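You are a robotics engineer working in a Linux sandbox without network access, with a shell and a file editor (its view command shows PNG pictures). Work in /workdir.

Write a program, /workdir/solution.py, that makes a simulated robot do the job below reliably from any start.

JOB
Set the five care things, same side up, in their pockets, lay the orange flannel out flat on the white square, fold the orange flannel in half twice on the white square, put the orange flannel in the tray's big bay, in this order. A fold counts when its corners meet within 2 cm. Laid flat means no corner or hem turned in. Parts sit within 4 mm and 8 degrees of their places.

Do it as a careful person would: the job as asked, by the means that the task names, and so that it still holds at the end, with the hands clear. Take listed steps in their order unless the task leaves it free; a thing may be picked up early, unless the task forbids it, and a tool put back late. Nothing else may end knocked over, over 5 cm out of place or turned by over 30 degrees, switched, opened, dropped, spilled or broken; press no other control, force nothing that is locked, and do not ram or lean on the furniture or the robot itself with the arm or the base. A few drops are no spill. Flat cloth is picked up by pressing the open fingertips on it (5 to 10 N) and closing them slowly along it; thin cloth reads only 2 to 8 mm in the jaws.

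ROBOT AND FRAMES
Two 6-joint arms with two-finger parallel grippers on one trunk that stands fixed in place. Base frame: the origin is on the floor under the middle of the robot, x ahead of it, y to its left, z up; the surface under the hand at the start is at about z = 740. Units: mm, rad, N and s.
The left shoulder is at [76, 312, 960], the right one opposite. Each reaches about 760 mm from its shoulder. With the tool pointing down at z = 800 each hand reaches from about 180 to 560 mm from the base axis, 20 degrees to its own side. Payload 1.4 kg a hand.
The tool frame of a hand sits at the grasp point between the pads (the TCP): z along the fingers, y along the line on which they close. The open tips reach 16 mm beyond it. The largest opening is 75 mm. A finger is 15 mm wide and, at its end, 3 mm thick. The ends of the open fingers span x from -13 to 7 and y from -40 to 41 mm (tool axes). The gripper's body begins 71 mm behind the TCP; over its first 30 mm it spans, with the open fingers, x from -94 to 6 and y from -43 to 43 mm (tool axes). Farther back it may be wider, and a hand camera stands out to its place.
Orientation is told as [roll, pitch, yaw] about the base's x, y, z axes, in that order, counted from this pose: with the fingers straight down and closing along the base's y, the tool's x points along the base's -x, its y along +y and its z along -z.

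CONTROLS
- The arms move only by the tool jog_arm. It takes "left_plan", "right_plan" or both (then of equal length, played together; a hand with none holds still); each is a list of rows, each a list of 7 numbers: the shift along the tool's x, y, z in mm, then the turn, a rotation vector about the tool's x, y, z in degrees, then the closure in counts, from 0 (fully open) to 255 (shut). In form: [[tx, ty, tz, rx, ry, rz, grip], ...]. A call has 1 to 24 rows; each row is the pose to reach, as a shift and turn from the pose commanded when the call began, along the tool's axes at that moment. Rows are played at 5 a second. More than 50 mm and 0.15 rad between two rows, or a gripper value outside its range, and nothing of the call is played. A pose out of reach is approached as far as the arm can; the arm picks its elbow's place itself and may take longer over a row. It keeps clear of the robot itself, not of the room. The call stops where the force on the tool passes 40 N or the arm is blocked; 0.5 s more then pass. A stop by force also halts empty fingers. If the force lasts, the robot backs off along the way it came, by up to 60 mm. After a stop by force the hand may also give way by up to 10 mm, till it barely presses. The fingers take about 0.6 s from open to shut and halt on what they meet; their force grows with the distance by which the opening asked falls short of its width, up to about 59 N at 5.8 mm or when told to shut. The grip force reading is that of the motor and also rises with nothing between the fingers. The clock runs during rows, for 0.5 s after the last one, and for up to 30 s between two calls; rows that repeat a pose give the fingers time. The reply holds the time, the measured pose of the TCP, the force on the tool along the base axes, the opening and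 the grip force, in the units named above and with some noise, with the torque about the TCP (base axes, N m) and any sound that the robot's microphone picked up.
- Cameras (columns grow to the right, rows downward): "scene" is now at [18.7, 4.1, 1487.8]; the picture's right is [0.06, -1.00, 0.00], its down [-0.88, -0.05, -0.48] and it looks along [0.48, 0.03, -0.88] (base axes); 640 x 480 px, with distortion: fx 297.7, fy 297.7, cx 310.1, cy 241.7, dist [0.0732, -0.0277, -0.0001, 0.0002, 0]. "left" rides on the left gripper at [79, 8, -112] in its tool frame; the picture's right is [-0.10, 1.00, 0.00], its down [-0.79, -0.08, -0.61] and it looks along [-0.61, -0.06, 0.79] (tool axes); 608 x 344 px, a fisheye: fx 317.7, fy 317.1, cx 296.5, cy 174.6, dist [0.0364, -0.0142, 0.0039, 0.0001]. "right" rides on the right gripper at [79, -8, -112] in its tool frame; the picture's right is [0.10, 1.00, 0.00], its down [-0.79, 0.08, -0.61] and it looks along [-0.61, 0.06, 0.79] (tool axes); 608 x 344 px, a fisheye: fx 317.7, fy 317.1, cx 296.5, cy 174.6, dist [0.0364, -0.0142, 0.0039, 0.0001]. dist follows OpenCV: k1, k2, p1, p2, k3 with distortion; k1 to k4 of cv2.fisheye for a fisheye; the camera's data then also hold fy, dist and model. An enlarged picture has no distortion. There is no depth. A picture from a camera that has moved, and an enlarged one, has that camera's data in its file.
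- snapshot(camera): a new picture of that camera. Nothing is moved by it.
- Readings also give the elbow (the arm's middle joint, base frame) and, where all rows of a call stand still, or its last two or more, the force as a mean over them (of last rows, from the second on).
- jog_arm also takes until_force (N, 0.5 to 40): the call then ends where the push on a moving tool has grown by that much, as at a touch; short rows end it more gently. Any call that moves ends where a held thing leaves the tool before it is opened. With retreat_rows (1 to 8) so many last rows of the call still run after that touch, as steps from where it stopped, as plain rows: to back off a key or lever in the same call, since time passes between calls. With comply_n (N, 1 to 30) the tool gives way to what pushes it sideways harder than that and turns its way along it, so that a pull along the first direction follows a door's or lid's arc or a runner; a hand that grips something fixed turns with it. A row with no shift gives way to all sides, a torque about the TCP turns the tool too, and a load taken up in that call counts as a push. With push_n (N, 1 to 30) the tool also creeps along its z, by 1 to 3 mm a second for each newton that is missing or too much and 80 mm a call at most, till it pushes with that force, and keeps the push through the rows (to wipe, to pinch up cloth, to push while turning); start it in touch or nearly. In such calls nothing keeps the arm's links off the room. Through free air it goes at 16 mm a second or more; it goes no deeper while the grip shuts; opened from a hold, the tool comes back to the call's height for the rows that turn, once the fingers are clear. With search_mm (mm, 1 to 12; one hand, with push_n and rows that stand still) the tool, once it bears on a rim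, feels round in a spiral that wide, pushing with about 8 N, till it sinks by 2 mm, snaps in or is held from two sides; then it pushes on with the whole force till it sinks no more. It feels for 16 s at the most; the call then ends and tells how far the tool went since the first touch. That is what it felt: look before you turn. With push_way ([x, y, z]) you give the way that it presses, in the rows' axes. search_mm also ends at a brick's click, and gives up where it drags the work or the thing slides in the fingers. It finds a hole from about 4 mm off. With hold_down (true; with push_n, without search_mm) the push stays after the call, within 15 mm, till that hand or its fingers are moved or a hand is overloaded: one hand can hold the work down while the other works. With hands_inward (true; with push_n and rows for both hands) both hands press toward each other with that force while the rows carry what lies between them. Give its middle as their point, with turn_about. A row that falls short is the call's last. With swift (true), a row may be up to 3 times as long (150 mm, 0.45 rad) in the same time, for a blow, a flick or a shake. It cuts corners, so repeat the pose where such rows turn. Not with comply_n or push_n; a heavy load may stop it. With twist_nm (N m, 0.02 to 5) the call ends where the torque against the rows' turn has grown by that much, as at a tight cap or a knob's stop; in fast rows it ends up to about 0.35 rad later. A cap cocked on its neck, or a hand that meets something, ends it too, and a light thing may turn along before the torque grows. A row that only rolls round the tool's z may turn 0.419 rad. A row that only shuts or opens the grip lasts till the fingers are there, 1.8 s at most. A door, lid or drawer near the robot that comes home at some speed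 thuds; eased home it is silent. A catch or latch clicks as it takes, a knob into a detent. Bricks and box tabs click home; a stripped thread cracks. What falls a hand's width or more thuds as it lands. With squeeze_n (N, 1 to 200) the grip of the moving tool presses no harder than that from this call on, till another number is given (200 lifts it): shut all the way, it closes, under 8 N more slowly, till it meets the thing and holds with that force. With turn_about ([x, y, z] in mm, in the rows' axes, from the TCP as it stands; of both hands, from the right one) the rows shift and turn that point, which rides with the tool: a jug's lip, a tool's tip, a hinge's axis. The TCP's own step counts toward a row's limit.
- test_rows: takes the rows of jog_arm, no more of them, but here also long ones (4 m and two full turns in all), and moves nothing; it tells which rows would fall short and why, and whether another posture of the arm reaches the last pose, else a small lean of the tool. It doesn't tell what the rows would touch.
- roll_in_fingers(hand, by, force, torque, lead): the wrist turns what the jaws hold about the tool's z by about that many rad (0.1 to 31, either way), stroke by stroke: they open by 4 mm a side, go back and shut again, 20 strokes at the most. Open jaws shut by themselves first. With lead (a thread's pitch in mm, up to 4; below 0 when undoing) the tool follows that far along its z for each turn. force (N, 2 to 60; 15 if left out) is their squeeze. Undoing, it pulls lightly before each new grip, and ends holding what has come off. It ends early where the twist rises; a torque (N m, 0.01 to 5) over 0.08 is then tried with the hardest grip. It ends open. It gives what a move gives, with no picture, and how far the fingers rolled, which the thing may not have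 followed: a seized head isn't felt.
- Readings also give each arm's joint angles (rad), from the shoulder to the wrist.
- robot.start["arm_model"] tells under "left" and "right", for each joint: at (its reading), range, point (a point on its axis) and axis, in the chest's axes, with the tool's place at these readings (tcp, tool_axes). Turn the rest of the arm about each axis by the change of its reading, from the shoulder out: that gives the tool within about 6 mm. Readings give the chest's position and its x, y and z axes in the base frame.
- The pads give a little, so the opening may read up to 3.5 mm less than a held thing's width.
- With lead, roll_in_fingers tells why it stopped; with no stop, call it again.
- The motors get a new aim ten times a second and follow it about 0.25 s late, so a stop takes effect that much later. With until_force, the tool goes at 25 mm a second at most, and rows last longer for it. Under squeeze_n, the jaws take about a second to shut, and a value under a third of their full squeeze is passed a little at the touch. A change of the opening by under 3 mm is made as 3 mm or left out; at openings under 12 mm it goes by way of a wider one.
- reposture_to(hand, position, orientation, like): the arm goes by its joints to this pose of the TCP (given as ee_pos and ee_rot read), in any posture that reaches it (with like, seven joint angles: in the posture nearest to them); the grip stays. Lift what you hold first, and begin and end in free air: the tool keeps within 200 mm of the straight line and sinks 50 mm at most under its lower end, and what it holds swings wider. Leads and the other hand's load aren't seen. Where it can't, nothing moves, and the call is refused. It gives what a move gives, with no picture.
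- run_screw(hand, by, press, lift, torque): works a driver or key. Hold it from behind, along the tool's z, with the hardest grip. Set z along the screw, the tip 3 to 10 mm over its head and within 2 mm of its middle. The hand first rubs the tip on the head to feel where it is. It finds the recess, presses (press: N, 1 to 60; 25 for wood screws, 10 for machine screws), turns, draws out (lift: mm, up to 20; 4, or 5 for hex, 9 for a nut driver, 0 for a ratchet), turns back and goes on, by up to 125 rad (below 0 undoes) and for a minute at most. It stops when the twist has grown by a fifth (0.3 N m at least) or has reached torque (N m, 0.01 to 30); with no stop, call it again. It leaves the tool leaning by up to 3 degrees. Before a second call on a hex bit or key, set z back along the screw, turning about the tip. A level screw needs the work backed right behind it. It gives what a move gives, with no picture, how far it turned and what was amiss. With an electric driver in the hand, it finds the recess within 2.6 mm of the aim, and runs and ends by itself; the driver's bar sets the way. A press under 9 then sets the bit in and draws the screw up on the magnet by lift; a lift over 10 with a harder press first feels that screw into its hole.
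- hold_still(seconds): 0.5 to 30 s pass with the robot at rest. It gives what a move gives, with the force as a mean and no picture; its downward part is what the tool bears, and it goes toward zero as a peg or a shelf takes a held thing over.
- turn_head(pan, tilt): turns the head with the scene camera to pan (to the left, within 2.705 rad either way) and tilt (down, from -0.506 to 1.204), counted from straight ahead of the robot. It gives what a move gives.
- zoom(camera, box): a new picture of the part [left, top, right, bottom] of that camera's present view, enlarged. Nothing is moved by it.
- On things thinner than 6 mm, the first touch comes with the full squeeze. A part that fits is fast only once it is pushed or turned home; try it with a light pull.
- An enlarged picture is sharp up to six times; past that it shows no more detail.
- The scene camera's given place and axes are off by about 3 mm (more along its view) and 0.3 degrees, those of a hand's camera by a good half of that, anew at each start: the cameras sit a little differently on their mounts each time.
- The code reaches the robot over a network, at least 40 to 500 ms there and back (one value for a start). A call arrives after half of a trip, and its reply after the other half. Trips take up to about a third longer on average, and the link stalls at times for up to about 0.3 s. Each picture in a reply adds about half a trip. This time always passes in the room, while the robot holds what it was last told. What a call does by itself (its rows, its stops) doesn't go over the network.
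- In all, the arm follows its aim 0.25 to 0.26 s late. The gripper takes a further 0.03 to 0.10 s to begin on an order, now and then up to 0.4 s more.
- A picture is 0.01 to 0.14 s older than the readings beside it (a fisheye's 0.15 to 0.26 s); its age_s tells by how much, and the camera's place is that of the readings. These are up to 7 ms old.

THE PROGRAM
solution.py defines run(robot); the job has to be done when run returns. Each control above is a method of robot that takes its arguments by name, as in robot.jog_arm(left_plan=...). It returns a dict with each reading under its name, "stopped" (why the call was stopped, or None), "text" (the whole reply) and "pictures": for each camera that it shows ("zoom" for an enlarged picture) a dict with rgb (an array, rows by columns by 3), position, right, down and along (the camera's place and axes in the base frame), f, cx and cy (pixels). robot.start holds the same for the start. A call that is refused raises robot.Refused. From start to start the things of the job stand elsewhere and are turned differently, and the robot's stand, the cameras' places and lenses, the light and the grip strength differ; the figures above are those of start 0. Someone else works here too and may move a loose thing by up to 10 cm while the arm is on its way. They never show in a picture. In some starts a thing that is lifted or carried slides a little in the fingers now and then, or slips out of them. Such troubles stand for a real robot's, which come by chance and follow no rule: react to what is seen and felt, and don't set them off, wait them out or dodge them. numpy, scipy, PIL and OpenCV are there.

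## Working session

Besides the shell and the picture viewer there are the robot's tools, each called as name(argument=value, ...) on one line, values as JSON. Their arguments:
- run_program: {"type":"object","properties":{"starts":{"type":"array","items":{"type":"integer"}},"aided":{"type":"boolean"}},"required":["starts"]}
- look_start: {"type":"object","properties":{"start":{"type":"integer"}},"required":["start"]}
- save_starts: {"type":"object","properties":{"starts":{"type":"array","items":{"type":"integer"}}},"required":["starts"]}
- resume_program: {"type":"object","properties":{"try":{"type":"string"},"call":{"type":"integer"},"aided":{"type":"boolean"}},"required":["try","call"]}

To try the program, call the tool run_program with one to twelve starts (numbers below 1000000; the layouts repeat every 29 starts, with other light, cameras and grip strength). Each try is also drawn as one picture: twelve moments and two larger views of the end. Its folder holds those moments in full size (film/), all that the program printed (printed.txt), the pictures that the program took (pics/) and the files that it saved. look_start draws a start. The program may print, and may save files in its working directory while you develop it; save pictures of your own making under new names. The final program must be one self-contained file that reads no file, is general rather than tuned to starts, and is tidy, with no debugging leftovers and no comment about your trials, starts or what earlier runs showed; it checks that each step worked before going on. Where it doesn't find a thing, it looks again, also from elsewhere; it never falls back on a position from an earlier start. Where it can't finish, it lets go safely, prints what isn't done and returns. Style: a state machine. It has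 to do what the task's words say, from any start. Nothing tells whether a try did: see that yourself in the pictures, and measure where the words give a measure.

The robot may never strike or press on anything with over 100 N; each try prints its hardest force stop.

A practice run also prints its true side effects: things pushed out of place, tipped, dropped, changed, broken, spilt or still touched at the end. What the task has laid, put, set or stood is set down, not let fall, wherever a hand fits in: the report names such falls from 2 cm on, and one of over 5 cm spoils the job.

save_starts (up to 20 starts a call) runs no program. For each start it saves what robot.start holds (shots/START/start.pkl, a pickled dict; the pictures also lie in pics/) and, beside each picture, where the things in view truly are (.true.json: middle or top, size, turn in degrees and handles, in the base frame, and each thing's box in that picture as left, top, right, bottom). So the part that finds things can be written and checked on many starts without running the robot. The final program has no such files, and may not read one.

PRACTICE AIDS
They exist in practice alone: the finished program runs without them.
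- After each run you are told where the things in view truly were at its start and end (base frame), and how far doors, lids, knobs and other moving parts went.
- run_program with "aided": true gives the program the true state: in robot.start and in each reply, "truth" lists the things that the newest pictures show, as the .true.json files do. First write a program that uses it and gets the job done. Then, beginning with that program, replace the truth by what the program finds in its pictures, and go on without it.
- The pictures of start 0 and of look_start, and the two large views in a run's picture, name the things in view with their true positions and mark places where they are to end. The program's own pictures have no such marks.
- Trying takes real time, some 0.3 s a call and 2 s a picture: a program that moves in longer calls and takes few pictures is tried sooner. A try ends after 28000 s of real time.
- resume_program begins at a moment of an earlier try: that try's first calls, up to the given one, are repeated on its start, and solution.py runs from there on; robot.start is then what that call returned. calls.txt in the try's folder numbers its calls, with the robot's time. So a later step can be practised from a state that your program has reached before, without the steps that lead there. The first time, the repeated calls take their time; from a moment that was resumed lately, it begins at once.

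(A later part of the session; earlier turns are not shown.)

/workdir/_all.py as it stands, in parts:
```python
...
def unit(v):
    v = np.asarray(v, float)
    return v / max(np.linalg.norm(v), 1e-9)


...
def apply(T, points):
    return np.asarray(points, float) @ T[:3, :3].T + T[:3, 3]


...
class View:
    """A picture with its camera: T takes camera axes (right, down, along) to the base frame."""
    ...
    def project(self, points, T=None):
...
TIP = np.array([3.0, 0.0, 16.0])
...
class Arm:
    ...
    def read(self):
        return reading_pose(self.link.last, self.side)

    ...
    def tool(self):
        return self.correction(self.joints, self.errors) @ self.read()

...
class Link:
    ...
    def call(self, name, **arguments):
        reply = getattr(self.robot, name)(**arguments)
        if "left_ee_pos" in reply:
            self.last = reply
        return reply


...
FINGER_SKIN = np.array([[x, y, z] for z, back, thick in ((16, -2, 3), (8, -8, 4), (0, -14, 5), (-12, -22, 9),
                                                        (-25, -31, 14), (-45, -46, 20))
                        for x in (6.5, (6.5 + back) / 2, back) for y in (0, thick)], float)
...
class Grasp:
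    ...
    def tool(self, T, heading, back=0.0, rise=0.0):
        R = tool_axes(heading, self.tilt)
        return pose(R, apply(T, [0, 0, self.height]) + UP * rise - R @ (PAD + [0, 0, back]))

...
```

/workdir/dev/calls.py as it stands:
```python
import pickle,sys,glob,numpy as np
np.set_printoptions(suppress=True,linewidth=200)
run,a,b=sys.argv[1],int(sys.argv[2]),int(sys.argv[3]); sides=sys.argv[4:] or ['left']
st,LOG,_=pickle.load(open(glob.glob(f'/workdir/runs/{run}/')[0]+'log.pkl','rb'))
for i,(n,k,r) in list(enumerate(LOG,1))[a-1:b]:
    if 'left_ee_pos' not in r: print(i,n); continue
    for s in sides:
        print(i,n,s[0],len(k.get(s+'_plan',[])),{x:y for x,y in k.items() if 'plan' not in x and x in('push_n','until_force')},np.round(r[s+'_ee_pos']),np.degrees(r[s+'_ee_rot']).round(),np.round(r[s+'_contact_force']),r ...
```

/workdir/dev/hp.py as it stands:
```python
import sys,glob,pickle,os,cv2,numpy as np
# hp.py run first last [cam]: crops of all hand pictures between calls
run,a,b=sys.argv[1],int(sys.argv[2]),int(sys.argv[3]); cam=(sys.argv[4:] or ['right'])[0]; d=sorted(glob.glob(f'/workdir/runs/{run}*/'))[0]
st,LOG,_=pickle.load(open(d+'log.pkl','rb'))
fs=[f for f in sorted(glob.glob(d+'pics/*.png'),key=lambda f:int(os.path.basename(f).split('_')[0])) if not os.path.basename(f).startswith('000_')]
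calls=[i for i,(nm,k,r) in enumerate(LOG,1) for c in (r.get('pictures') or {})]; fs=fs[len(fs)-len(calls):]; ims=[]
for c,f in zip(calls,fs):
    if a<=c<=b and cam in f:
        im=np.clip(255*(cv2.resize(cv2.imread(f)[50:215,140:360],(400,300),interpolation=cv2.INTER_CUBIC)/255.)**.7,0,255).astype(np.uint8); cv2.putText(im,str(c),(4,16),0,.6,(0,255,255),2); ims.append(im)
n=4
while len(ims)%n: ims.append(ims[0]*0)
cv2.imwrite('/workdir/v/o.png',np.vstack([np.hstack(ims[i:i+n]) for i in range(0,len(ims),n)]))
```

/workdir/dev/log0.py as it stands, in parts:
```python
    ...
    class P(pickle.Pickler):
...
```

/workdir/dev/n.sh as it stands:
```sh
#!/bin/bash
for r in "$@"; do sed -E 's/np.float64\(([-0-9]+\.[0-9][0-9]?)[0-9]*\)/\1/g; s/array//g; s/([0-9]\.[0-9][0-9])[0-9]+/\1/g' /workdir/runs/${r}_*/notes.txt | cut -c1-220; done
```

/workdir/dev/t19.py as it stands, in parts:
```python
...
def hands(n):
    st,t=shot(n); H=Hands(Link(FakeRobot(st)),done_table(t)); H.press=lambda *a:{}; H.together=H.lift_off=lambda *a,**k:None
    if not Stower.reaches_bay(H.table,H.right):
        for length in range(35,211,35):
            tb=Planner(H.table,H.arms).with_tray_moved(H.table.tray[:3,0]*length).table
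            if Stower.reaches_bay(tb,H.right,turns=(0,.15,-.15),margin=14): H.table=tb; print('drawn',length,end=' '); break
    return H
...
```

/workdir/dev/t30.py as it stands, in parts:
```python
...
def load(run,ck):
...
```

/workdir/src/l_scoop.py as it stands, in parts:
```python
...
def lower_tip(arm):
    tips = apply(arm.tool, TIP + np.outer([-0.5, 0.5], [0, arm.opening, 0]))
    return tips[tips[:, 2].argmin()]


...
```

```bash
cd /workdir; cat dev/t30.py; sed -n 1,200p src/f_scene.py | grep -n "class Head" -A75; sed -n 120,174p src/i_hands.py
```

```text
import sys,glob,pickle,os,json
src=open('/workdir/solution.py').read().split('run=guarded(run)')[0]; exec(src)
class Rb: pass
def load(run,ck):
    d=f'/workdir/runs/{run}/'; st,LG,_=pickle.load(open(d+'log.pkl','rb'))
    fs=[f for f in sorted(glob.glob(d+'pics/*.png'),key=lambda f:int(os.path.basename(f).split('_')[0])) if not os.path.basename(f).startswith('000_')]
    calls=[i for i,(nm,k,r) in enumerate(LG,1) for c in (r.get('pictures') or {})]; fs=fs[len(fs)-len(calls):]
    j=resume(Rb(),'/workdir/runs/'+ck)
    def goto(c):
        j.link.last=next(r for n,k,r in LG[:c][::-1] if 'left_ee_pos' in r)
        n,k,r=LG[c-1]
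        if r.get('pictures'):
            cam=list(r['pictures'])[0]; p=dict(r['pictures'][cam]); p['rgb']=cv2.imread(fs[calls.index(c)])[...,::-1].copy()
            j.link.call=lambda *a,**k:{'pictures':{cam:p}}
    return j,goto,LG
if __name__=='__main__':
    ims=[]
    for run,ck,c0,c in (('148_start128','148_start128/ck_stow.pkl',392,403),('141_start3','141_start3/ck_spin.pkl',412,426),('141_start22','141_start22/ck_spin.pkl',414,425),
        ('148_start128','148_start128/ck_stow.pkl',436,440),('148_start128','148_start128/ck_stow.pkl',490,494),('141_start3','141_start3/ck_spin.pkl',479,483)):
        j,goto,LG=load(run,ck); a=j.hands.right; goto(c0); p0=level(a.tip); way=unit(a.tool[:3,2]*[1,1,0]); goto(c); v=a.picture()
        G=p0+np.arange(60,-60,-.5)[:,None,None]*-across(way)+np.arange(60,-60,-.5)[None,:,None]*way
        im=np.ascontiguousarray(from_above(v,v.rgb,G)); im[::20,120]=255; im[120,::20]=255; im[118:123,118:123]=(255,0,0)
        t=a.tip-p0; print(run,c,(t@-across(way)).round(),(t@way).round(),t[2].round())
        ims.append(np.vstack([cv2.resize(im,(300,300)),cv2.resize(v.rgb[0:300,150:450],(300,300))])[...,::-1])
    cv2.imwrite('/workdir/v/o.png',np.hstack(ims))
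103:class Head:
104-    """The scene camera."""
105-
106-    TABLE_LOW, TABLE_HIGH = (190.0, -720.0), (900.0, 720.0)
107-
108-    def __init__(self, link):
109-        self.link, self.error, self.wide = link, np.eye(4), None
110-
111-    def turn(self, pan, tilt, square=None):
112-        """Look another way; a square that was found before keeps the places that are known from then good."""
113-        self.link.call("turn_head", pan=pan, tilt=tilt)
114-        if square is not None:
115-            self.overview()
116-            seen, share, _ = self.find_square()
117-            if share > 0.45:
118-                self.error = square @ inverse(seen) @ self.error
119-
120-    def overview(self):
121-        self.wide = View(self.link.call("snapshot", camera="scene")["pictures"]["scene"])
122-        self.wide.T = self.error @ self.wide.T
123-        self.wide.table = table_colour(self.wide)
124-        return self.wide
125-
126-    def close_up(self, points):
127-        """An enlarged picture that shows all these points."""
128-        pixels = self.wide.project(np.asarray(points, float))
129-        low, high = pixels.min(0), pixels.max(0)
130-        half = min(79, math.ceil(max(14, *((high - low) / [8, 6] + 1)))) * np.array([4, 3])
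131-        middle = np.clip((low + high) / 2, half, [640, 480] - half).round()
132-        box = [int(v) for v in (*(middle - half), *(middle + half))]
133-        view = View(self.link.call("zoom", camera="scene", box=box)["pictures"]["zoom"])
134-        view.T, view.table = self.error @ view.T, self.wide.table
135-        return view
136-
137-    def close_up_of(self, T, size, margin=20):
138-        return self.close_up(apply(T, [[x * (size[0] / 2 + margin), y * (size[1] / 2 + margin), 10]
139-                                       for x in (-1, 1) for y in (-1, 1)]))
140-
141-    def guess_tray(self):
142-        grid = ground_grid(self.TABLE_LOW, self.TABLE_HIGH, TABLE + 14, 5.0)
143-        image = likeness(from_above(self.wide, tints(self.wide), grid), TRAY_TINT, (0.09, 0.12, 0.5))
144-        _, x, y, yaw = best_places(image, grid, TRAY_SIZE, 8, np.radians(np.arange(0, 180, 3.0)), 1, ring=(5, 25))[0]
145-        return flat_pose(x, y, yaw)
146-
147-    def guess_square(self):
148-        grid = ground_grid(self.TABLE_LOW, self.TABLE_HIGH, TABLE, 4.0)
149-        bright = cv2.morphologyEx(np.log(self.wide.rgb.min(2) + np.float32(4)), cv2.MORPH_TOPHAT, np.ones((7, 7)))
150-        image = np.minimum(from_above(self.wide, bright, grid), 0.5)
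151-        size = (SQUARE_OUTER, SQUARE_OUTER)
152-        _, x, y, yaw = best_places(image, grid, size, 0, np.radians(np.arange(-45, 45, 2.5)), 1, (-9, 2), (8, 16))[0]
153-        return flat_pose(x, y, yaw)
154-
155-    @staticmethod
156-    def fit_flat(view, model, guess, reaches=(16, 12, 8, 6, 4, 3, 2, 1.5, 1), hidden=None):
157-        start = np.array([guess[0, 3], guess[1, 3], yaw_of(guess)])
158-        x, _, share, _ = fit_edges([(view, model, hidden)], lambda x, i: (flat_pose(*x), view.T), start,
159-                                   lambda x: (x - start) / [20, 20, 0.2], reaches)
160-        return flat_pose(*x), share
161-
162-    def find_tray(self):
163-        """The tray's pose, how well it matches, and the picture it was fitted in."""
164-        guess = self.guess_tray()
165-        view = self.close_up_of(guess, TRAY_SIZE, 30)
166-        fits = [self.fit_flat(view, tray_edges, guess @ pose(rot_z(turn), [0, 0, 0])) for turn in (0, math.pi)]
167-        return (*max(fits, key=lambda fit: fit[1]), view)
168-
169-    def tape_edges(self, square, _):
170-        """The tape's edges, but for those behind the robot's own platform."""
171-        return TAPE[apply(square, TAPE.points)[:, 0] > self.TABLE_LOW[0] + 5]
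172-
173-    def find_square(self):
174-        guess = self.guess_square()
175-        view = self.close_up_of(guess, (SQUARE_OUTER, SQUARE_OUTER), 30)
176-        view.hidden = cloth_mask(view, 3)
177-        fits = [self.fit_flat(view, self.tape_edges, shifted(guess, [x, 0, 0]), (6, 4, 3, 2, 1.5, 1), view.hidden)
178-                for x in (0, -7, 7, -14, 14, -21, 21)]
        note('shoved', arm.tool[:3, 3] - drag.tool[:3, 3] - drag.shift, self.link.last['stopped'], arm.force)  #D
        back = -unit(drag.shift) * 9
        arm.play([shifted(arm.aim, back + UP * h) for h in (0, 0, 12, 30)])

    def sight_tray(self, arm, view):
        camera = self.sight(arm, view, Edges())
        if camera is None:
            raise Trouble("the tray is not where it was")
        return camera

    def sight(self, arm, view, tape=TAPE, rough=False):
        """Measure the camera's pose against the tray and the square, and learn from it.
        Gives the measured pose, or None if too little of them was matched."""
        table = self.table
        hidden = hide_things(view, table.things, 12 if rough else 5)
        hidden |= cloth_mask(view, 4)

        def model(_, camera):
            return tape.moved(table.square) + tray_edges(table.tray, camera).moved(table.tray)

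        def camera(x):
            return nudged(view.T, x, view.tool[:3, 3])

        spread = np.array([8, 8, 8, 0.06, 0.06, 0.06]) * (1 if rough else 0.4)
        reaches = (20, 16, 12) * rough + (10, 7, 5, 4, 3, 2, 1.5, 1, 1)
        x, info, share, count = fit_edges([(view, model, hidden)], lambda x, _: (np.eye(4), camera(x)), np.zeros(6),
                                          lambda x: x / spread, reaches)
        note('sight', arm.side, x[:3], np.degrees(x[3:]), share, count)  #D
        if share < (0.55 if len(tape) else 0.4) or count < 60:
            return None
        measured = camera(x)
        arm.learn(view, measured, info)
        arm.place(view)
        return measured

    def calibrate(self, arm):
        """Look at the tray and the square from several postures, to learn the arm's errors."""
        square, tray = self.table.square[:3, 3], self.table.tray[:3, 3]
        own, other = (square, tray) if arm is self.left else (tray, square)
        middle = (2 * square + tray) / 3 if arm is self.left else (2 * square + tray) / 3 - [60, 0, 0]
        stations = [(own, 0, 0, 170), (own, -1.0, 0, 120), (own, 1.0, 0.1, 120), (own, 0.2, 0.45, 100),
                    (middle, 0.9 * arm.sign, 0, 110), (middle, -0.5 * arm.sign, 0.3, 110), (own, -0.3, -0.1, 150),
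                    (own, 0.5, 0.2, 190), (own, -0.5, 0.2, 140)]
        for target, roll, tilt, height in stations:
            heading = arm.bearing(target) + roll
            goal = pose(tool_axes(heading, tilt), target + rot_z(heading) @ [-70 - 150 * tilt, 0, height])
            inward = unit([*(arm.kin.foot - goal[:2, 3]), 0])
            goals = [shifted(goal, inward * d) for d in range(0, 200, 25)]
            goal = next((T for T in goals if arm.comfortable(T) and T[0, 3] > 230), None)
            if goal is not None and len(arm.sightings) < 6:
                self.travel({arm: goal}, 4, 100)
                self.sight(arm, arm.picture(), rough=len(arm.sightings) < 3)
        self.park(arm)
        if len(arm.sightings) < 3:
            raise Trouble(f"the {arm.side} hand's camera does not find the tray or the square")
```

```bash
cd /workdir; cat > dev/t40.py <<'E'
exec(open('/workdir/dev/t30.py').read().split("if __name__")[0])
ims=[]
for run,ck,cs in (('164_start164','164_start164/ck_stow.pkl',(178,190,194,196)),('150_start128','148_start128/ck_stow.pkl',(63,)),('149_start128','148_start128/ck_stow.pkl',(118,))):
    j,goto,LG=load(run,ck)
    for c in cs:
        goto(c); v=View(j.link.call()['pictures']['zoom']); v.T=j.head.error@v.T
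        im=v.rgb.copy()
        for a in j.hands.arms:
            tips=apply(a.tool, TIP + np.outer([-0.5, 0.5], [0, a.opening+3, 0]))
            print(run,c,a.side,tips.round(1).tolist(),a.tool[:3,2].round(2),a.tool[:3,1].round(2))
            for p in v.project(tips): cv2.circle(im,tuple(int(x) for x in p),3,(0,255,0),-1)
        t=[x for x in LG[c-1][2].get('truth',[]) if 'own_corners' in x]
        if t:
            print(t[0]['own_corners'])
            for p in v.project(np.array(t[0]['own_corners'])): cv2.circle(im,tuple(int(x) for x in p),2,(255,0,255),-1)
        ims.append(cv2.resize(im,(640,480))[...,::-1])
cv2.imwrite('/workdir/v/o.png',np.vstack([np.hstack(ims[:3]),np.hstack(ims[3:])]))
E
python3 dev/t40.py
```

```text
164_start164 178 left [[515.8, 293.6, 824.0], [510.2, 313.3, 767.5]] [ 0.27 -0.9  -0.34] [-0.09  0.33 -0.94]
164_start164 178 right [[508.4, 194.5, 751.4], [508.7, 197.0, 756.3]] [ 0.09  0.89 -0.44] [0.04 0.44 0.9 ]
[[279.0, 161.0, 742.0], [278.0, 161.0, 744.0], [533.0, 171.0, 756.0], [517.0, 186.0, 740.0]]
164_start164 190 left [[307.2, 246.1, 748.9], [312.0, 246.1, 751.5]] [ 0.32 -0.75 -0.58] [0.88 0.01 0.48]
164_start164 190 right [[311.7, 183.1, 764.0], [311.9, 180.7, 759.0]] [ 0.02  0.9  -0.44] [ 0.03 -0.44 -0.9 ]
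[[282.0, 162.0, 741.0], [281.0, 163.0, 744.0], [288.0, 165.0, 760.0], [298.0, 188.0, 759.0]]
164_start164 194 left [[307.1, 246.3, 748.9], [311.9, 246.4, 751.5]] [ 0.32 -0.75 -0.58] [0.88 0.01 0.47]
164_start164 194 right [[305.9, 179.5, 779.4], [306.1, 169.3, 761.2]] [ 0.    0.87 -0.49] [ 0.01 -0.49 -0.87]
[[282.0, 161.0, 741.0], [280.0, 162.0, 743.0], [296.0, 162.0, 761.0], [298.0, 181.0, 763.0]]
164_start164 196 left [[307.1, 246.3, 748.8], [311.9, 246.4, 751.4]] [ 0.32 -0.75 -0.58] [0.88 0.01 0.47]
164_start164 196 right [[309.0, 141.1, 810.8], [308.9, 130.9, 792.6]] [ 0.02  0.87 -0.49] [-0.01 -0.49 -0.87]
[[282.0, 161.0, 741.0], [280.0, 162.0, 743.0], [296.0, 162.0, 761.0], [298.0, 181.0, 762.0]]
150_start128 63 left [[290.0, 161.5, 749.9], [294.3, 159.8, 752.9]] [ 0.14 -0.78 -0.61] [ 0.77 -0.3   0.56]
150_start128 63 right [[308.0, 83.4, 756.6], [308.0, 80.8, 751.7]] [-0.01  0.88 -0.47] [ 0.01 -0.47 -0.88]
[[276.0, 60.0, 742.0], [272.0, 62.0, 744.0], [283.0, 62.0, 761.0], [274.0, 68.0, 759.0]]
149_start128 118 left [[306.1, 160.1, 748.6], [310.0, 158.5, 752.2]] [ 0.16 -0.82 -0.54] [ 0.71 -0.29  0.65]
149_start128 118 right [[323.3, 78.6, 757.2], [322.8, 76.1, 752.5]] [-0.01  0.88 -0.48] [-0.09 -0.48 -0.87]
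[[289.0, 56.0, 741.0], [286.0, 58.0, 743.0], [301.0, 62.0, 764.0], [306.0, 86.0, 753.0]]
```

View /workdir/v/o.png

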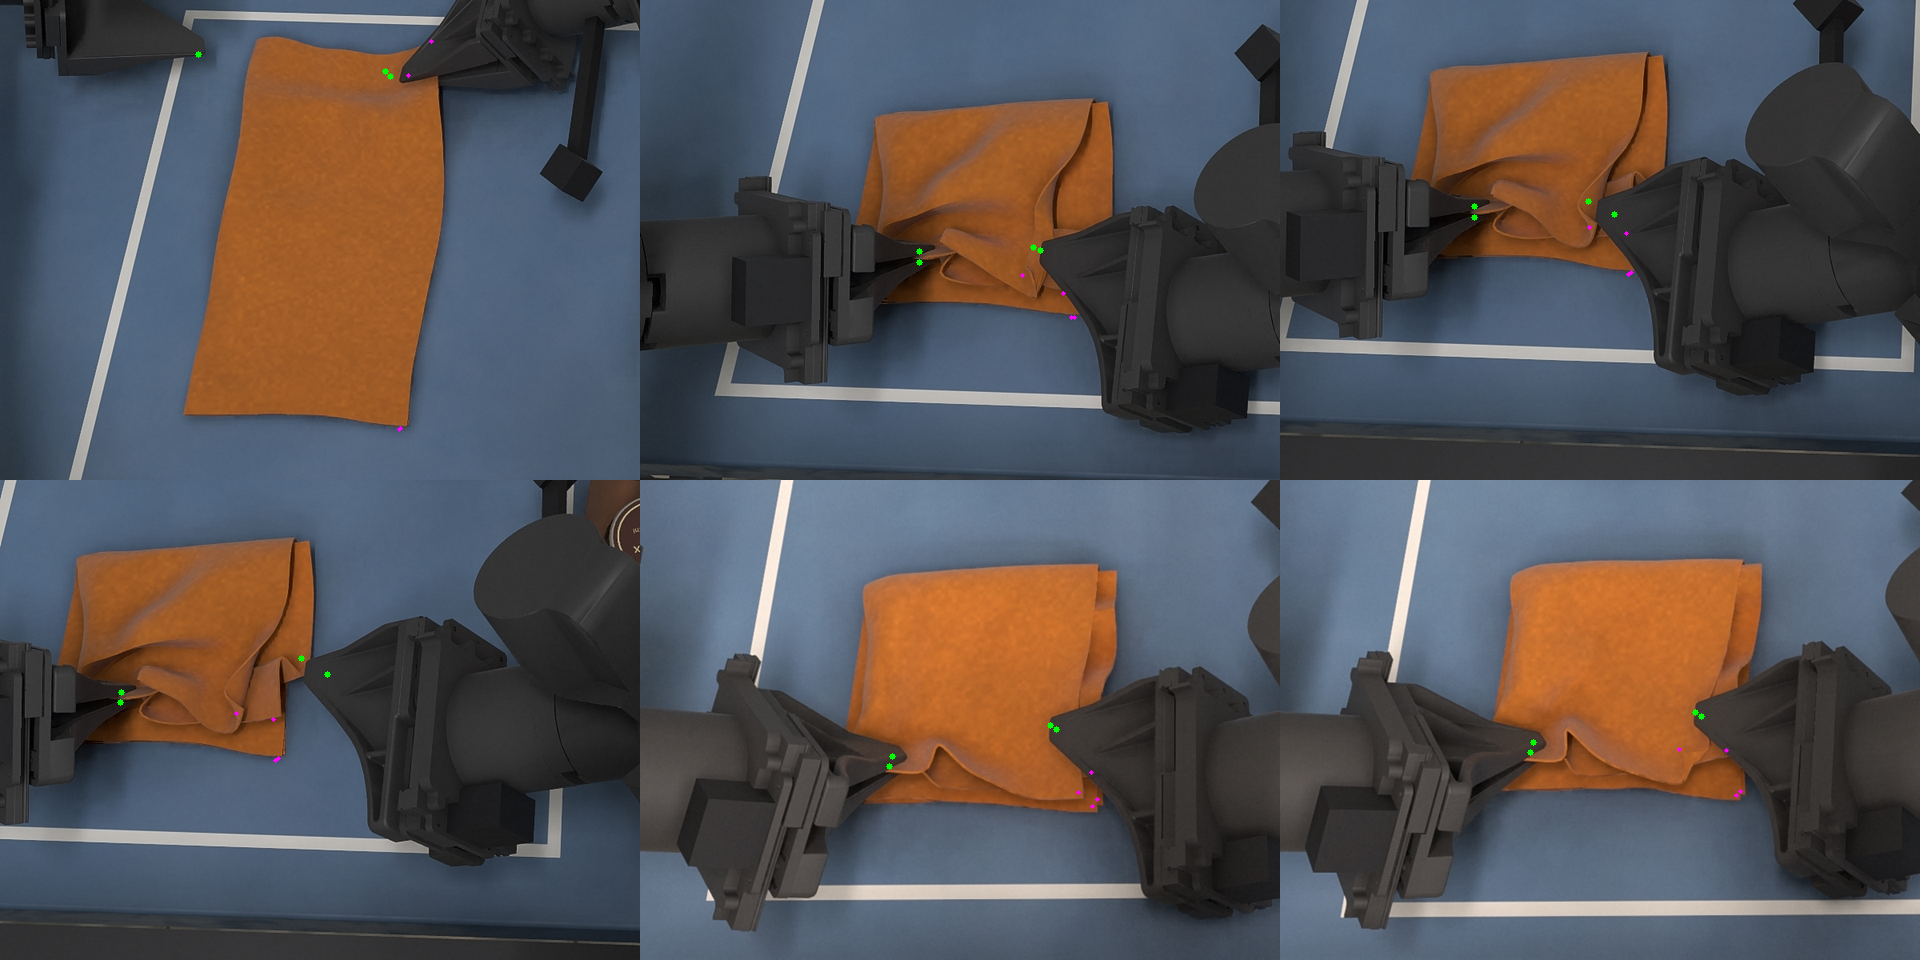

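```bash
cd /workdir; python3 dev/hp.py 164 220 340; cp v/o.png v/a.png; python3 dev/hp.py 161 440 480; cp v/o.png v/b.png; python3 dev/hp.py 159 95 125; cp v/o.png v/c.png; python3 -c "
import cv2,numpy as np
cv2.imwrite('v/b.png',np.vstack([cv2.imread('v/b.png'),cv2.imread('v/c.png')]))"; for r in 159 161 162 163; do echo == $r; dev/n.sh $r | sed -n '/STATE stow/,$p' | grep -E 'opening|gathered' | head -8 | cut -c1-170; done
```

```text
== 159
[105] gathered 48.2 [321.63, 134.11, 742.33] [-4.4, 1.6, 13.7] None
[109] opening 10.0 9.0 [-0.5, -0.5, 0.0, 0.0, 0.5, 1.0, 1.5, 2.0, 2.5, 3.5, 5.0, 8.5, 12.0, 4.5, 1.0, 0.5, 0.0, 0.5, 5.0] 26.89
[112] gathered 60.0 [323.76, 132.98, 743.84] [1.0, 2.3, 10.9] None
== 161
[456] gathered 47.5 [305.82, 157.06, 740.51] [-4.9, 1.8, 14.8] None
[460] opening 0.0 7.27 [0.0, -0.5, -0.5, 0.0, 1.5, 1.5, 2.5, 3.5, 5.5, 8.5, 7.5, 3.5, 1.5, 0.0, 0.5, 0.5, 0.0, 0.0, -0.5] 27.1
[465] gathered 60.1 [309.49, 155.84, 741.05] [1.8, 3.8, 13.6] None
== 162
[347] gathered 47.5 [301.27, 142.37, 745.05] [-1.5, 0.0, 9.5] None
[351] opening 13.0 5.09 [0.0, 0.0, 0.0, 0.5, 0.5, 1.0, 1.0, 1.0, 2.0, 2.0, 2.5, 3.5, 4.5, 6.0, 7.5, 7.0, 5.5, 4.0, 5.0] 20.72
[354] gathered 40.7 [304.07, 141.39, 744.68] [-3.2, 1.0, 11.8] None
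[355] opening 10.0 5.77 [-0.5, 0.0, 0.0, -0.5, 0.5, 0.5, 1.5, 2.0, 2.5, 3.0, 4.0, 5.0, 6.0, 11.0, 10.0, 8.5, 7.0, 7.0, 11.0] 19.82
[357] gathered 59.4 [309.09, 140.98, 746.36] [1.3, 3.0, 13.0] None
[378] gathered 47.5 [312.08, 138.24, 743.75] [-2.7, 0.6, 14.2] None
[382] opening 13.0 5.64 [0.0, 0.0, 0.0, 0.0, 0.5, 0.5, 1.0, 1.5, 2.0, 2.5, 3.5, 4.5, 5.5, 6.5, 7.5, 3.5, 2.0, 1.0, 5.0] 19.39
[385] gathered 40.7 [314.06, 137.98, 743.24] [-5.9, 3.6, 21.9] None
== 163
[398] gathered 47.6 [403.91, 183.42, 742.57] [-3.5, 1.8, 13.2] None
[402] opening -1.0 4.5 [1.0, 1.0, 1.0, 1.5, 2.5, 2.0, 2.0, 2.5, 3.5, 6.0, 2.5, 0.0, -1.5, -1.5, 1.0, 3.5, 6.5, 8.0, 8.5] 29.97
[404] gathered 42.0 [408.45, 182.34, 742.24] [-2.8, 2.7, 12.8] None
[405] opening -3.0 2.77 [0.0, 0.0, 0.5, 0.5, 1.0, 1.0, 1.5, 2.0, 3.0, 4.0, 0.0, -2.0, -2.0, 0.5, 3.0, 5.5, 7.0, 7.5, 7.5] 30.12
[408] gathered 59.9 [413.16, 181.44, 743.77] [3.5, 3.4, 13.7] None
[428] gathered 48.4 [416.65, 180.05, 742.01] [-2.4, 3.1, 17.4] None
[432] opening 0.0 3.09 [0.0, 0.0, 0.0, 0.5, 0.5, 1.0, 1.0, 1.5, 2.0, 3.0, 5.0, 0.0, -1.5, -2.0, 0.5, 3.5, 7.0, 8.0, 8.0] 28.62
[435] gathered 40.9 [419.58, 179.66, 742.25] [-3.1, 2.3, 17.6] None
```

View /workdir/v/a.png

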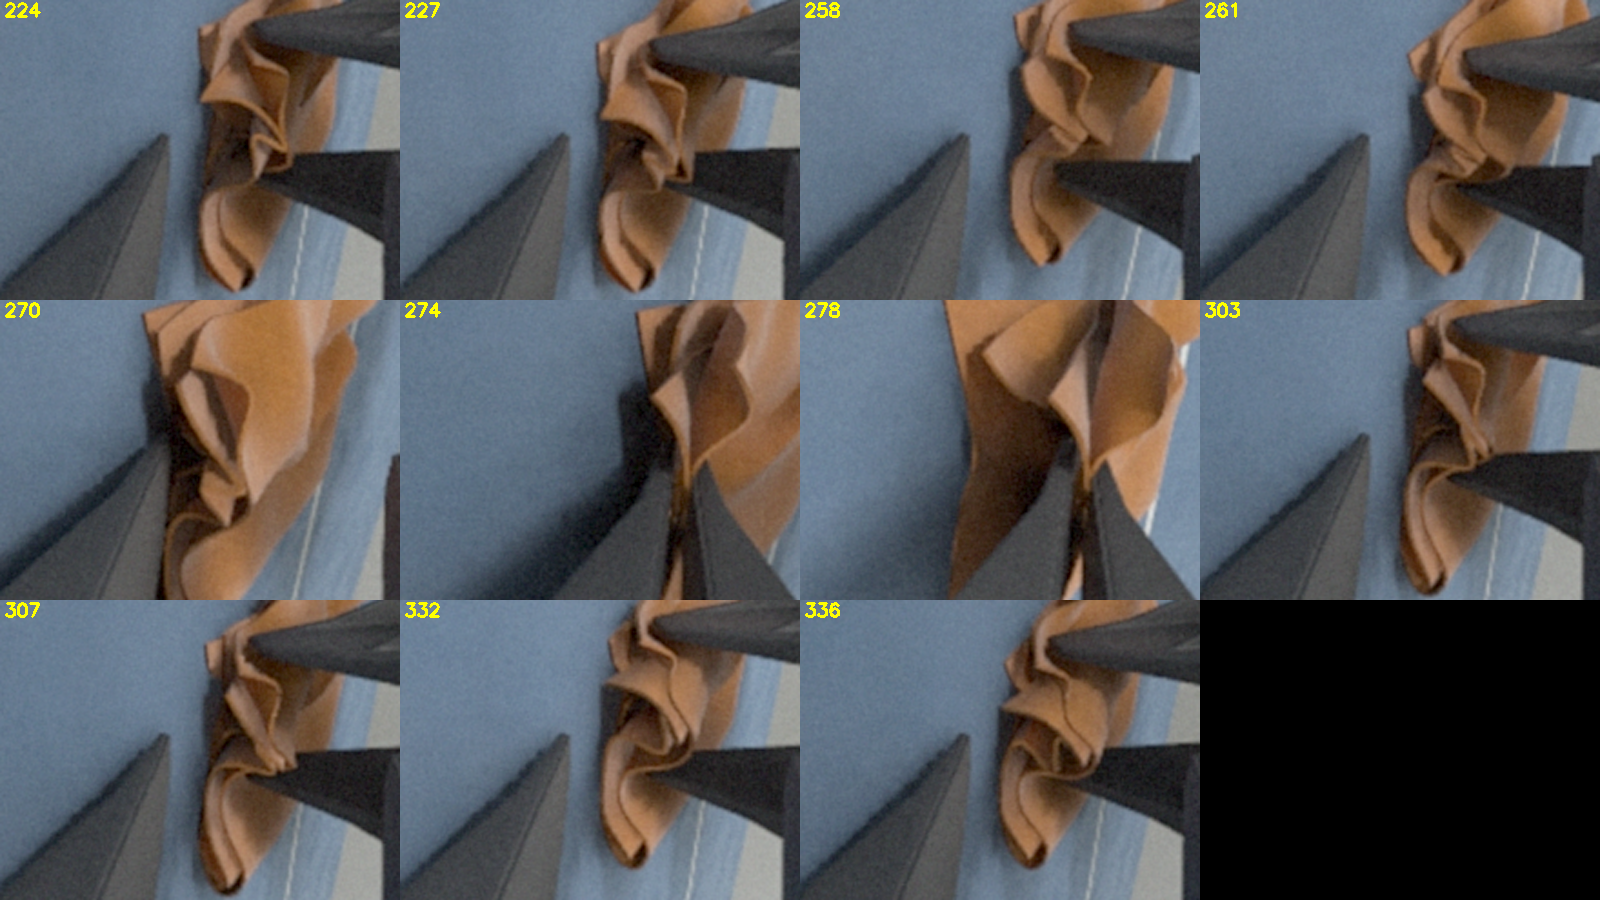

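View /workdir/v/b.png

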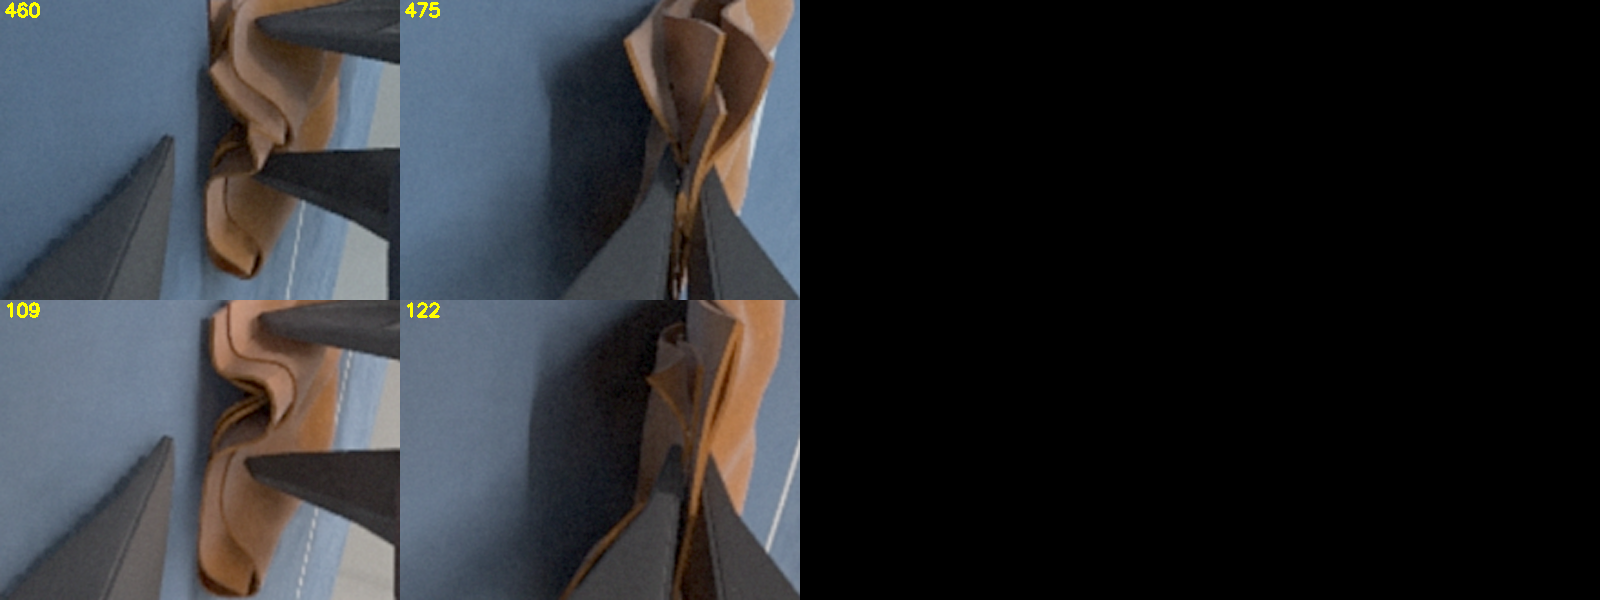

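```bash
cd /workdir; cat > dev/t41.py <<'E'
import re,glob,pickle,numpy as np
for d in sorted(glob.glob('/workdir/runs/1[56]*/')):
    try: N=open(d+'notes.txt').read().split('\n'); st,LG,_=pickle.load(open(d+'log.pkl','rb'))
    except Exception: continue
    state=''; out=[]
    for l in N:
        m=re.match(r'\[(\d+)\] (\w+) ?(.*)',l)
        if not m: continue
        c,k,r=int(m[1]),m[2],m[3]
        if k=='STATE':
            if out: print(d[14:-1],state,' | '.join(out)); out=[]
            state=r.split()[0]
        if k=='gathered' and float(r.split()[0])<55:
            a,b=LG[c-2][2],LG[c-1][2]
            f=lambda x:f"{x['left_contact_force'][2]:.0f}N {x['left_ft_torque'][1]*1000/x['left_contact_force'][2]:+.0f}"
            out.append(f"{f(a)} > {f(b)}")
        if k=='opening': out.append('H '+r.split()[1])
E
python3 dev/t41.py
```

```text
150_start128 fold_again 10N -23 > 10N +21 | H 9.62
Traceback (most recent call last):
  File "/workdir/dev/t41.py", line 16, in <module>
    out.append(f"{f(a)} > {f(b)}")
                  ~^^^
  File "/workdir/dev/t41.py", line 15, in <lambda>
    f=lambda x:f"{x['left_contact_force'][2]:.0f}N {x['left_ft_torque'][1]*1000/x['left_contact_force'][2]:+.0f}"
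                  ~^^^^^^^^^^^^^^^^^^^^^^
KeyError: 'left_contact_force'
```

```bash
cd /workdir; sed -i "s/a,b=LG\[c-2\]\[2\],LG\[c-1\]\[2\]/a,b=[x[2] for x in LG[:c] if 'left_contact_force' in x[2]][-2:]/" dev/t41.py; python3 dev/t41.py; grep -n "FINGER\|def hand_points" -A8 src/c_edges.py src/d_shapes.py src/g_plan.py | head -40
```

```text
150_start128 fold_again 10N -23 > 10N +21 | H 9.62
150_start128 stow 20N +12 > 9N -12 | H 2.65 | 11N -5 > 10N +7 | H 6.27 | 10N +7 > 9N +1 | H 3.92
150_start128 stow 15N +12 > 9N -6 | H 3.08 | 9N -2 > 7N -4 | H 3.65 | 10N +4 > 11N +4 | H 8.5
150_start128 stow 18N +2 > 11N +6 | H 3.42 | 11N +5 > 8N -1 | H 4.12 | 10N +4 > 9N +10 | H 10.0
153_start100 fold_again 16N -25 > 12N +16 | H 14.09
153_start100 fold_again 17N -25 > 13N +5 | H 18.91
153_start100 fold_again 17N -23 > 14N +24 | H 22.77
153_start100 fold_again 22N -24 > 18N +25 | H 19.95
159_start116 fold_again 15N -32 > 13N +10 | H 5.64 | 15N +7 > 14N -7 | H 10.45
159_start116 stow 16N +29 > 14N +3 | H 9.0
161_start149 fold_again 14N -32 > 12N +16 | H 10.09
161_start149 stow 16N +30 > 15N +5 | H 7.27
162_start156 fold_again 18N -28 > 12N +10 | H 12.27
162_start156 stow 16N +29 > 10N +23 | H 5.09 | 17N +16 > 12N +16 | H 5.77
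162_start156 stow 21N +31 > 14N +17 | H 5.64 | 17N +18 > 22N +6 | H 4.73
162_start156 stow 23N +19 > 15N +1 | H 8.27
163_start164 fold_again 12N -30 > 10N +13 | H 9.64
163_start164 stow 16N +25 > 13N -1 | H 4.5 | 16N -1 > 13N +10 | H 2.77
163_start164 stow 18N +19 > 17N -1 | H 3.09 | 18N +1 > 18N +2 | H 3.0
163_start164 stow 22N -16 > 20N -3 | H 2.91 | 22N -9 > 21N -8 | H 1.45
163_start164 stow 23N -22 > 23N -6 | H 2.82 | 25N -10 > 25N -6 | H 1.77
163_start164 stow 24N -13 > 23N -14 | H 3.27 | 24N -11 > 23N -1 | H 1.55
163_start164 stow 23N -17 > 21N -9 | H 2.86 | 24N -7 > 22N -2 | H 3.14
163_start164 stow 22N -17 > 19N -14 | H 3.14 | 24N -10 > 24N +1 | H 2.95
164_start164 fold_again 15N -29 > 14N +18 | H 2.5 | 17N +13 > 16N +1 | H 7.64
164_start164 fold_again 16N -33 > 16N +15 | H 7.82
164_start164 fold_again 18N -30 > 17N +10 | H 9.77
164_start164 stow 21N +23 > 14N -4 | H 3.59 | 16N -3 > 17N +3 | H 2.95
164_start164 stow 20N +20 > 16N -3 | H 5.05 | 18N -1 > 17N +10 | H 7.68
164_start164 stow 21N +23 > 16N -7 | H 4.77 | 20N -9 > 24N -3 | H 4.86
164_start164 stow 24N +9 > 19N -6 | H 5.05 | 25N -7 > 21N +3 | H 3.32
164_start164 stow 24N +16 > 8N -9 | H 4.68 | 23N -13 > 21N -3 | H 3.91
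164_start164 stow 25N -11 > 18N -10 | H 3.77 | 24N -9 > 21N -3 | H 3.36
164_start164 stow 27N +2 > 21N -5 | H 4.86 | 24N -5 > 23N +4 | H 2.95
src/d_shapes.py:93:FINGER = np.array([[6.5, 0, 16], [6.5, 3, 16], [-2, 0, 16], [-2, 3, 16], [-14, 0, 0], [-14, 5, 0],
src/d_shapes.py-94-                   [6.5, 0, -68], [6.5, 28, -68], [-62, 0, -68], [-62, 28, -68]], float)
src/d_shapes.py-95-PALM = np.array([[x, y, z] for x in (-94, 13) for y in (-66, 0, 66) for z in (-66, -100)], float)
src/d_shapes.py-96-
src/d_shapes.py-97-
src/d_shapes.py-98-def tray_edges(tray, camera):
src/d_shapes.py-99-    eye = apply(inverse(tray), camera[:3, 3])
src/d_shapes.py-100-    outline = box_edges(0, 0, TRAY_TOP, *TRAY_SIZE, WARM, trim=9)
src/d_shapes.py-101-    outline.points[((eye - outline.points) * outline.out).sum(1) > 0, 2] = 0
--
src/d_shapes.py:121:        cover(mask, view, (FINGER + [0, opening / 2, 0]) * [1, s, 1], 5, view.mount)
src/d_shapes.py-122-    return cover(mask, view, PALM, 6, view.mount)
--
src/g_plan.py:6:FINGER_SKIN = np.array([[x, y, z] for z, back, thick in ((16, -2, 3), (8, -8, 4), (0, -14, 5), (-12, -22, 9),
src/g_plan.py-7-                                                        (-25, -31, 14), (-45, -46, 20))
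src/g_plan.py-8-                        for x in (6.5, (6.5 + back) / 2, back) for y in (0, thick)], float)
src/g_plan.py-9-
src/g_plan.py-10-
src/g_plan.py:11:def hand_points(opening, half_width=60.0):
src/g_plan.py:12:    finger = FINGER_SKIN + [0, opening / 2, 0]
src/g_plan.py-13-    return np.vstack([finger, finger * [1, -1, 1], np.clip(HAND_BODY, [-200, -half_width, -200], [200, half_width, 0])])
src/g_plan.py-14-
src/g_plan.py-15-
src/g_plan.py-16-class Thing:
src/g_plan.py-17-    """One care thing: its kind, its pose, the pocket that it sits in, if any, and whether it was well seen."""
src/g_plan.py-18-
src/g_plan.py-19-    def __init__(self, kind, T, pocket=None, sure=False):
src/g_plan.py-20-        self.kind, self.T, self.pocket, self.sure = kind, T, pocket, sure
```

```bash
cd /workdir; for r in $(grep -l 'STATE spin' runs/*/notes.txt | tail -9); do echo "== $r"; sed -n '/STATE spin/,$p' $r | grep -E 'STATE (spin|stow|check|fin)|TRUE2|TROUBLE|STUCK|shut|beneath' | sed 's/flannel \[\[.*\] [0-9]* TRUE2/TRUE2/' | cut -c1-110 | head -14; grep -B3 'STATE spin' $r | grep TRUE2 | head -1 | sed 's/.*TRUE2/before TRUE2/'; done; f=$(grep -l 'STATE spin' runs/*/notes.txt | tail -1); grep -n "class Stower" -A50 $(dirname $f)/solution.py | head -90
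```

```text
== runs/141_start22/notes.txt
[437] STATE spin 843.8
[448] TRUE2 max 14 rel [-1, 0] [7, 12] [9, 10] at [245.0, 215.0, 741.0]
[458] TRUE2 max 14 rel [0, -1] [8, 10] [9, 8] at [348.0, 99.0, 741.0]
[468] TRUE2 max 14 rel [0, 0] [7, 11] [8, 10] at [234.0, 101.0, 741.0]
[477] TRUE2 max 14 rel [-1, -1] [4, 11] [5, 11] at [336.0, 73.0, 741.0]
[486] TRUE2 max 13 rel [0, 0] [6, 11] [6, 11] at [223.0, 97.0, 741.0]
[496] TRUE2 max 13 rel [0, -1] [1, 12] [1, 12] at [324.0, 54.0, 741.0]
[505] TRUE2 max 13 rel [-1, -1] [1, 12] [1, 12] at [326.0, 53.0, 741.0]
[515] TRUE2 max 13 rel [0, 0] [2, 12] [1, 12] at [328.0, 51.0, 741.0]
[524] TRUE2 max 12 rel [0, -1] [1, 11] [1, 11] at [329.0, 51.0, 741.0]
[533] TRUE2 max 13 rel [0, 0] [1, 12] [1, 12] at [329.0, 50.0, 741.0]
[543] TRUE2 max 13 rel [0, 0] [1, 12] [1, 12] at [329.0, 50.0, 741.0]
[553] TRUE2 max 13 rel [0, -1] [1, 12] [0, 11] at [332.0, 48.0, 741.0]
[562] TRUE2 max 12 rel [0, -1] [0, 11] [0, 10] at [333.0, 48.0, 741.0]
before TRUE2 max 14 rel [0, -1] [-11, 5] [-10, 9] at [275.0, 43.0, 741.0]
== runs/141_start3/notes.txt
[438] STATE spin 919.8
[449] TRUE2 max 10 rel [-3, -1] [4, 6] [1, 3] at [283.0, 266.0, 741.0]
[449] STATE stow 948.7
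[460] shut right 2.7 43.3 None
[460] TROUBLE the flannel's crease was not caught
[469] TRUE2 max 8 rel [-2, -1] [3, 5] [-1, -2] at [274.0, 279.0, 741.0]
[469] STATE stow 998.8
[479] shut right 3.2 46.9 None
[483] beneath 0.23 3.1
[493] TRUE2 max 80 rel [25, 16] [80, 8] [53, 22] at [389.0, -260.0, 750.0]
[493] STATE check_bay 1064.0
[496] STATE finish 1064.0
before TRUE2 max 8 rel [1, -3] [-2, 1] [-4, 2] at [278.0, 65.0, 741.0]
2538:class Stower(HemWork):
2539-    """Takes the folded flannel with the right hand, and lays it in the tray's bay."""
2540-
2541-    GAPS, BACK, FLAP, LEAST = (68, 46, 38), 36.0, 32.0, 2.8
2542-    LIFT = ((8, 40, 0.6), (35, 90, 0.8), (60, 140, 1.0), (60, 195, 1.0))
2543-    TOW = ((66, 195, 1.0), (66, 140, 1.0), (62, 116, 1.0), (40, 94, 0.9), (12, 66, 0.8), (-18, 38, 0.7), (-36, 19, 0.7), (-46, 11, 0.7))
2544-
2545-    @classmethod
2546-    def tow(cls, table, arm, aside=0.0, margin=11):
2547-        """The side for the hand's camera and the poses that lay the hanging flannel in the bay; None if that is out of reach."""
2548-        for turn, side, quarter in itertools.product((0, 0.15, -0.15, 0.3, -0.3), (-1, 1), (0, 1, -1)):
2549-            scoop = Scoop(arm, wrap(yaw_of(table.tray), math.pi / 2) + quarter * math.pi / 2 + turn, side)
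2550-            tools = scoop.track(table, level(apply(table.tray, BAY_CENTRE)) + across(scoop.way) * aside, cls.TOW, margin)
2551-            if tools:
2552-                return side, tools
2553-        return None
2554-
2555-    @classmethod
2556-    def reaches_bay(cls, table, arm, spare=12.0):
2557-        """Whether the bay will be in reach, with some spare, when all things sit in their pockets."""
2558-        full = copy.copy(table)
2559-        full.tray = shifted(table.tray, toward(arm.bearing(table.tray[:3, 3])) * spare)
2560-        full.things = [Thing(kind, full.pocket_pose(pocket), pocket) for kind in KINDS for pocket in kind.pockets]
2561-        return cls.tow(full, arm) is not None
2562-
2563-    def way_in(self, aside=0.0):
2564-        way = self.tow(self.table, self.right, aside) or self.tow(self.table, self.right, aside, 5)
2565-        if way is None:
2566-            raise Trouble("the bay is out of reach")
2567-        return way
2568-
2569-    def turn_packet(self, flannel, quarters):
2570-        """Spin the flannel under the open left hand, and draw it to where the right hand has room at its side."""
2571-        side = self.way_in()[0]
2572-
2573-        def awkwardness(place):
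2574-            scoops = [Scoop.find(self.table, self.right, place + [0, aside, 0], toward(math.pi / 2), side, [0]) for aside in (-63, -78)]
2575-            lifts = None not in scoops and scoops[0].track(self.table, place + [0, -43, 0], self.LIFT, 11)
2576-            return scoops[1].dip + np.linalg.norm(place - level([355, 150])) / 1000 if lifts else math.inf
2577-
2578-        places = sorted((level([x, y]) for x in (330, 355, 380) for y in range(120, 271, 30)), key=awkwardness)
2579-        middle, turn = flannel.middle, quarters * math.pi / 2 - flannel.turn
2580-        hold = unit(flannel.corners[0] - middle) * 12
2581-        spins = ([fingertips(middle + (place - middle) * s + rot_z(turn * s) @ hold, 0, flannel.turn + yaw + turn * s)
2582-                  for s in np.linspace(0, 1, 7)] for place in places for yaw in (math.pi / 4, -math.pi / 4))
2583-        spin = next((tools for tools in spins if all(hand_is_clear(self.table, self.left, tool, 75) for tool in tools)), None)
2584-        if spin is None:
2585-            raise Trouble("the flannel is out of reach")
2586-        self.left.grip = counts(75)
2587-        self.draw_along({self.left: spin}, 8)
2588-
```

```bash
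cd /workdir; cat > dev/t42.py <<'E'
exec(open('/workdir/dev/t30.py').read().split("if __name__")[0])
from scipy.spatial import ConvexHull
def dense(P,n=4000):
    rng=np.random.default_rng(0); H=ConvexHull(P); t=P[H.simplices[rng.integers(len(H.simplices),size=n)]]; w=rng.dirichlet([.5]*3,n); return (t*w[...,None]).sum(1)
F=dense(FINGER_SKIN)
from scipy.spatial import cKDTree
j,goto,LG=load('164_start164','164_start164/ck_stow.pkl'); L,R=j.hands.arms
for c in (39,41,101,105,162,168,263,266):
    goto(c); o=[]
    A=np.vstack([apply(L.tool,(F+[0,L.opening/2,0])*[1,s,1]) for s in (1,-1)]); T=cKDTree(A); way=unit(R.tool[:3,2]*[1,1,0])
    for more in (0,6,10,14):
        o.append([round(T.query(apply(R.tool,(F+[0,R.opening/2,0])*[1,s,1])+way*more)[0].min()) for s in (1,-1)])
    print(c,L.opening,(lower_tip(R)-L.tip).round(),o)
print([ (c,LG[c-1][2].get('right_opening'),LG[c-1][2].get('left_opening')) for c in range(183,191)])
E
python3 dev/t42.py; python3 dev/calls.py 164_start164 184 190 right | cut -c1-200
```

```text
39 41.4 [-4. -9. 11.] [[12, 15], [8, 13], [6, 13], [4, 10]]
41 59.9 [-4.  1. 10.] [[16, 20], [12, 17], [10, 15], [8, 12]]
101 47.9 [  0. -12.  11.] [[13, 21], [10, 17], [7, 15], [4, 12]]
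105 60.2 [ 1. -3. 12.] [[16, 22], [12, 19], [10, 16], [8, 14]]
162 47.6 [-7. -8. 12.] [[12, 14], [12, 13], [12, 13], [10, 13]]
168 59.6 [-5.  1. 12.] [[18, 21], [17, 20], [15, 18], [12, 16]]
263 40.9 [ -4. -12.   8.] [[9, 15], [5, 13], [2, 12], [0, 12]]
266 59.9 [-10.  -1.   7.] [[10, 17], [7, 17], [5, 17], [3, 17]]
[(183, 2.5, 2.5), (184, 2.5, 2.5), (185, 2.5, 2.5), (186, None, None), (187, 2.5, 2.5), (188, 2.5, 2.5), (189, 2.5, 2.5), (190, None, None)]
184 jog_arm r 0 {} [505. 187. 762.] [65. -3. -5.] [1. 2. 2.] 2.5 
185 jog_arm r 15 {} [467. 184. 812.] [ 69. -39.   7.] [ 2.  4. -0.] 2.5 
186 snapshot
187 jog_arm r 24 {} [363. 182. 838.] [-57. -57. 146.] [ 1.  3. -2.] 2.5 
188 jog_arm r 23 {} [307. 181. 775.] [-65.   3. 180.] [0. 0. 4.] 2.5 
189 jog_arm r 4 {} [303. 179. 773.] [ -65.    4. -180.] [2. 3. 4.] 2.5 
190 zoom
```

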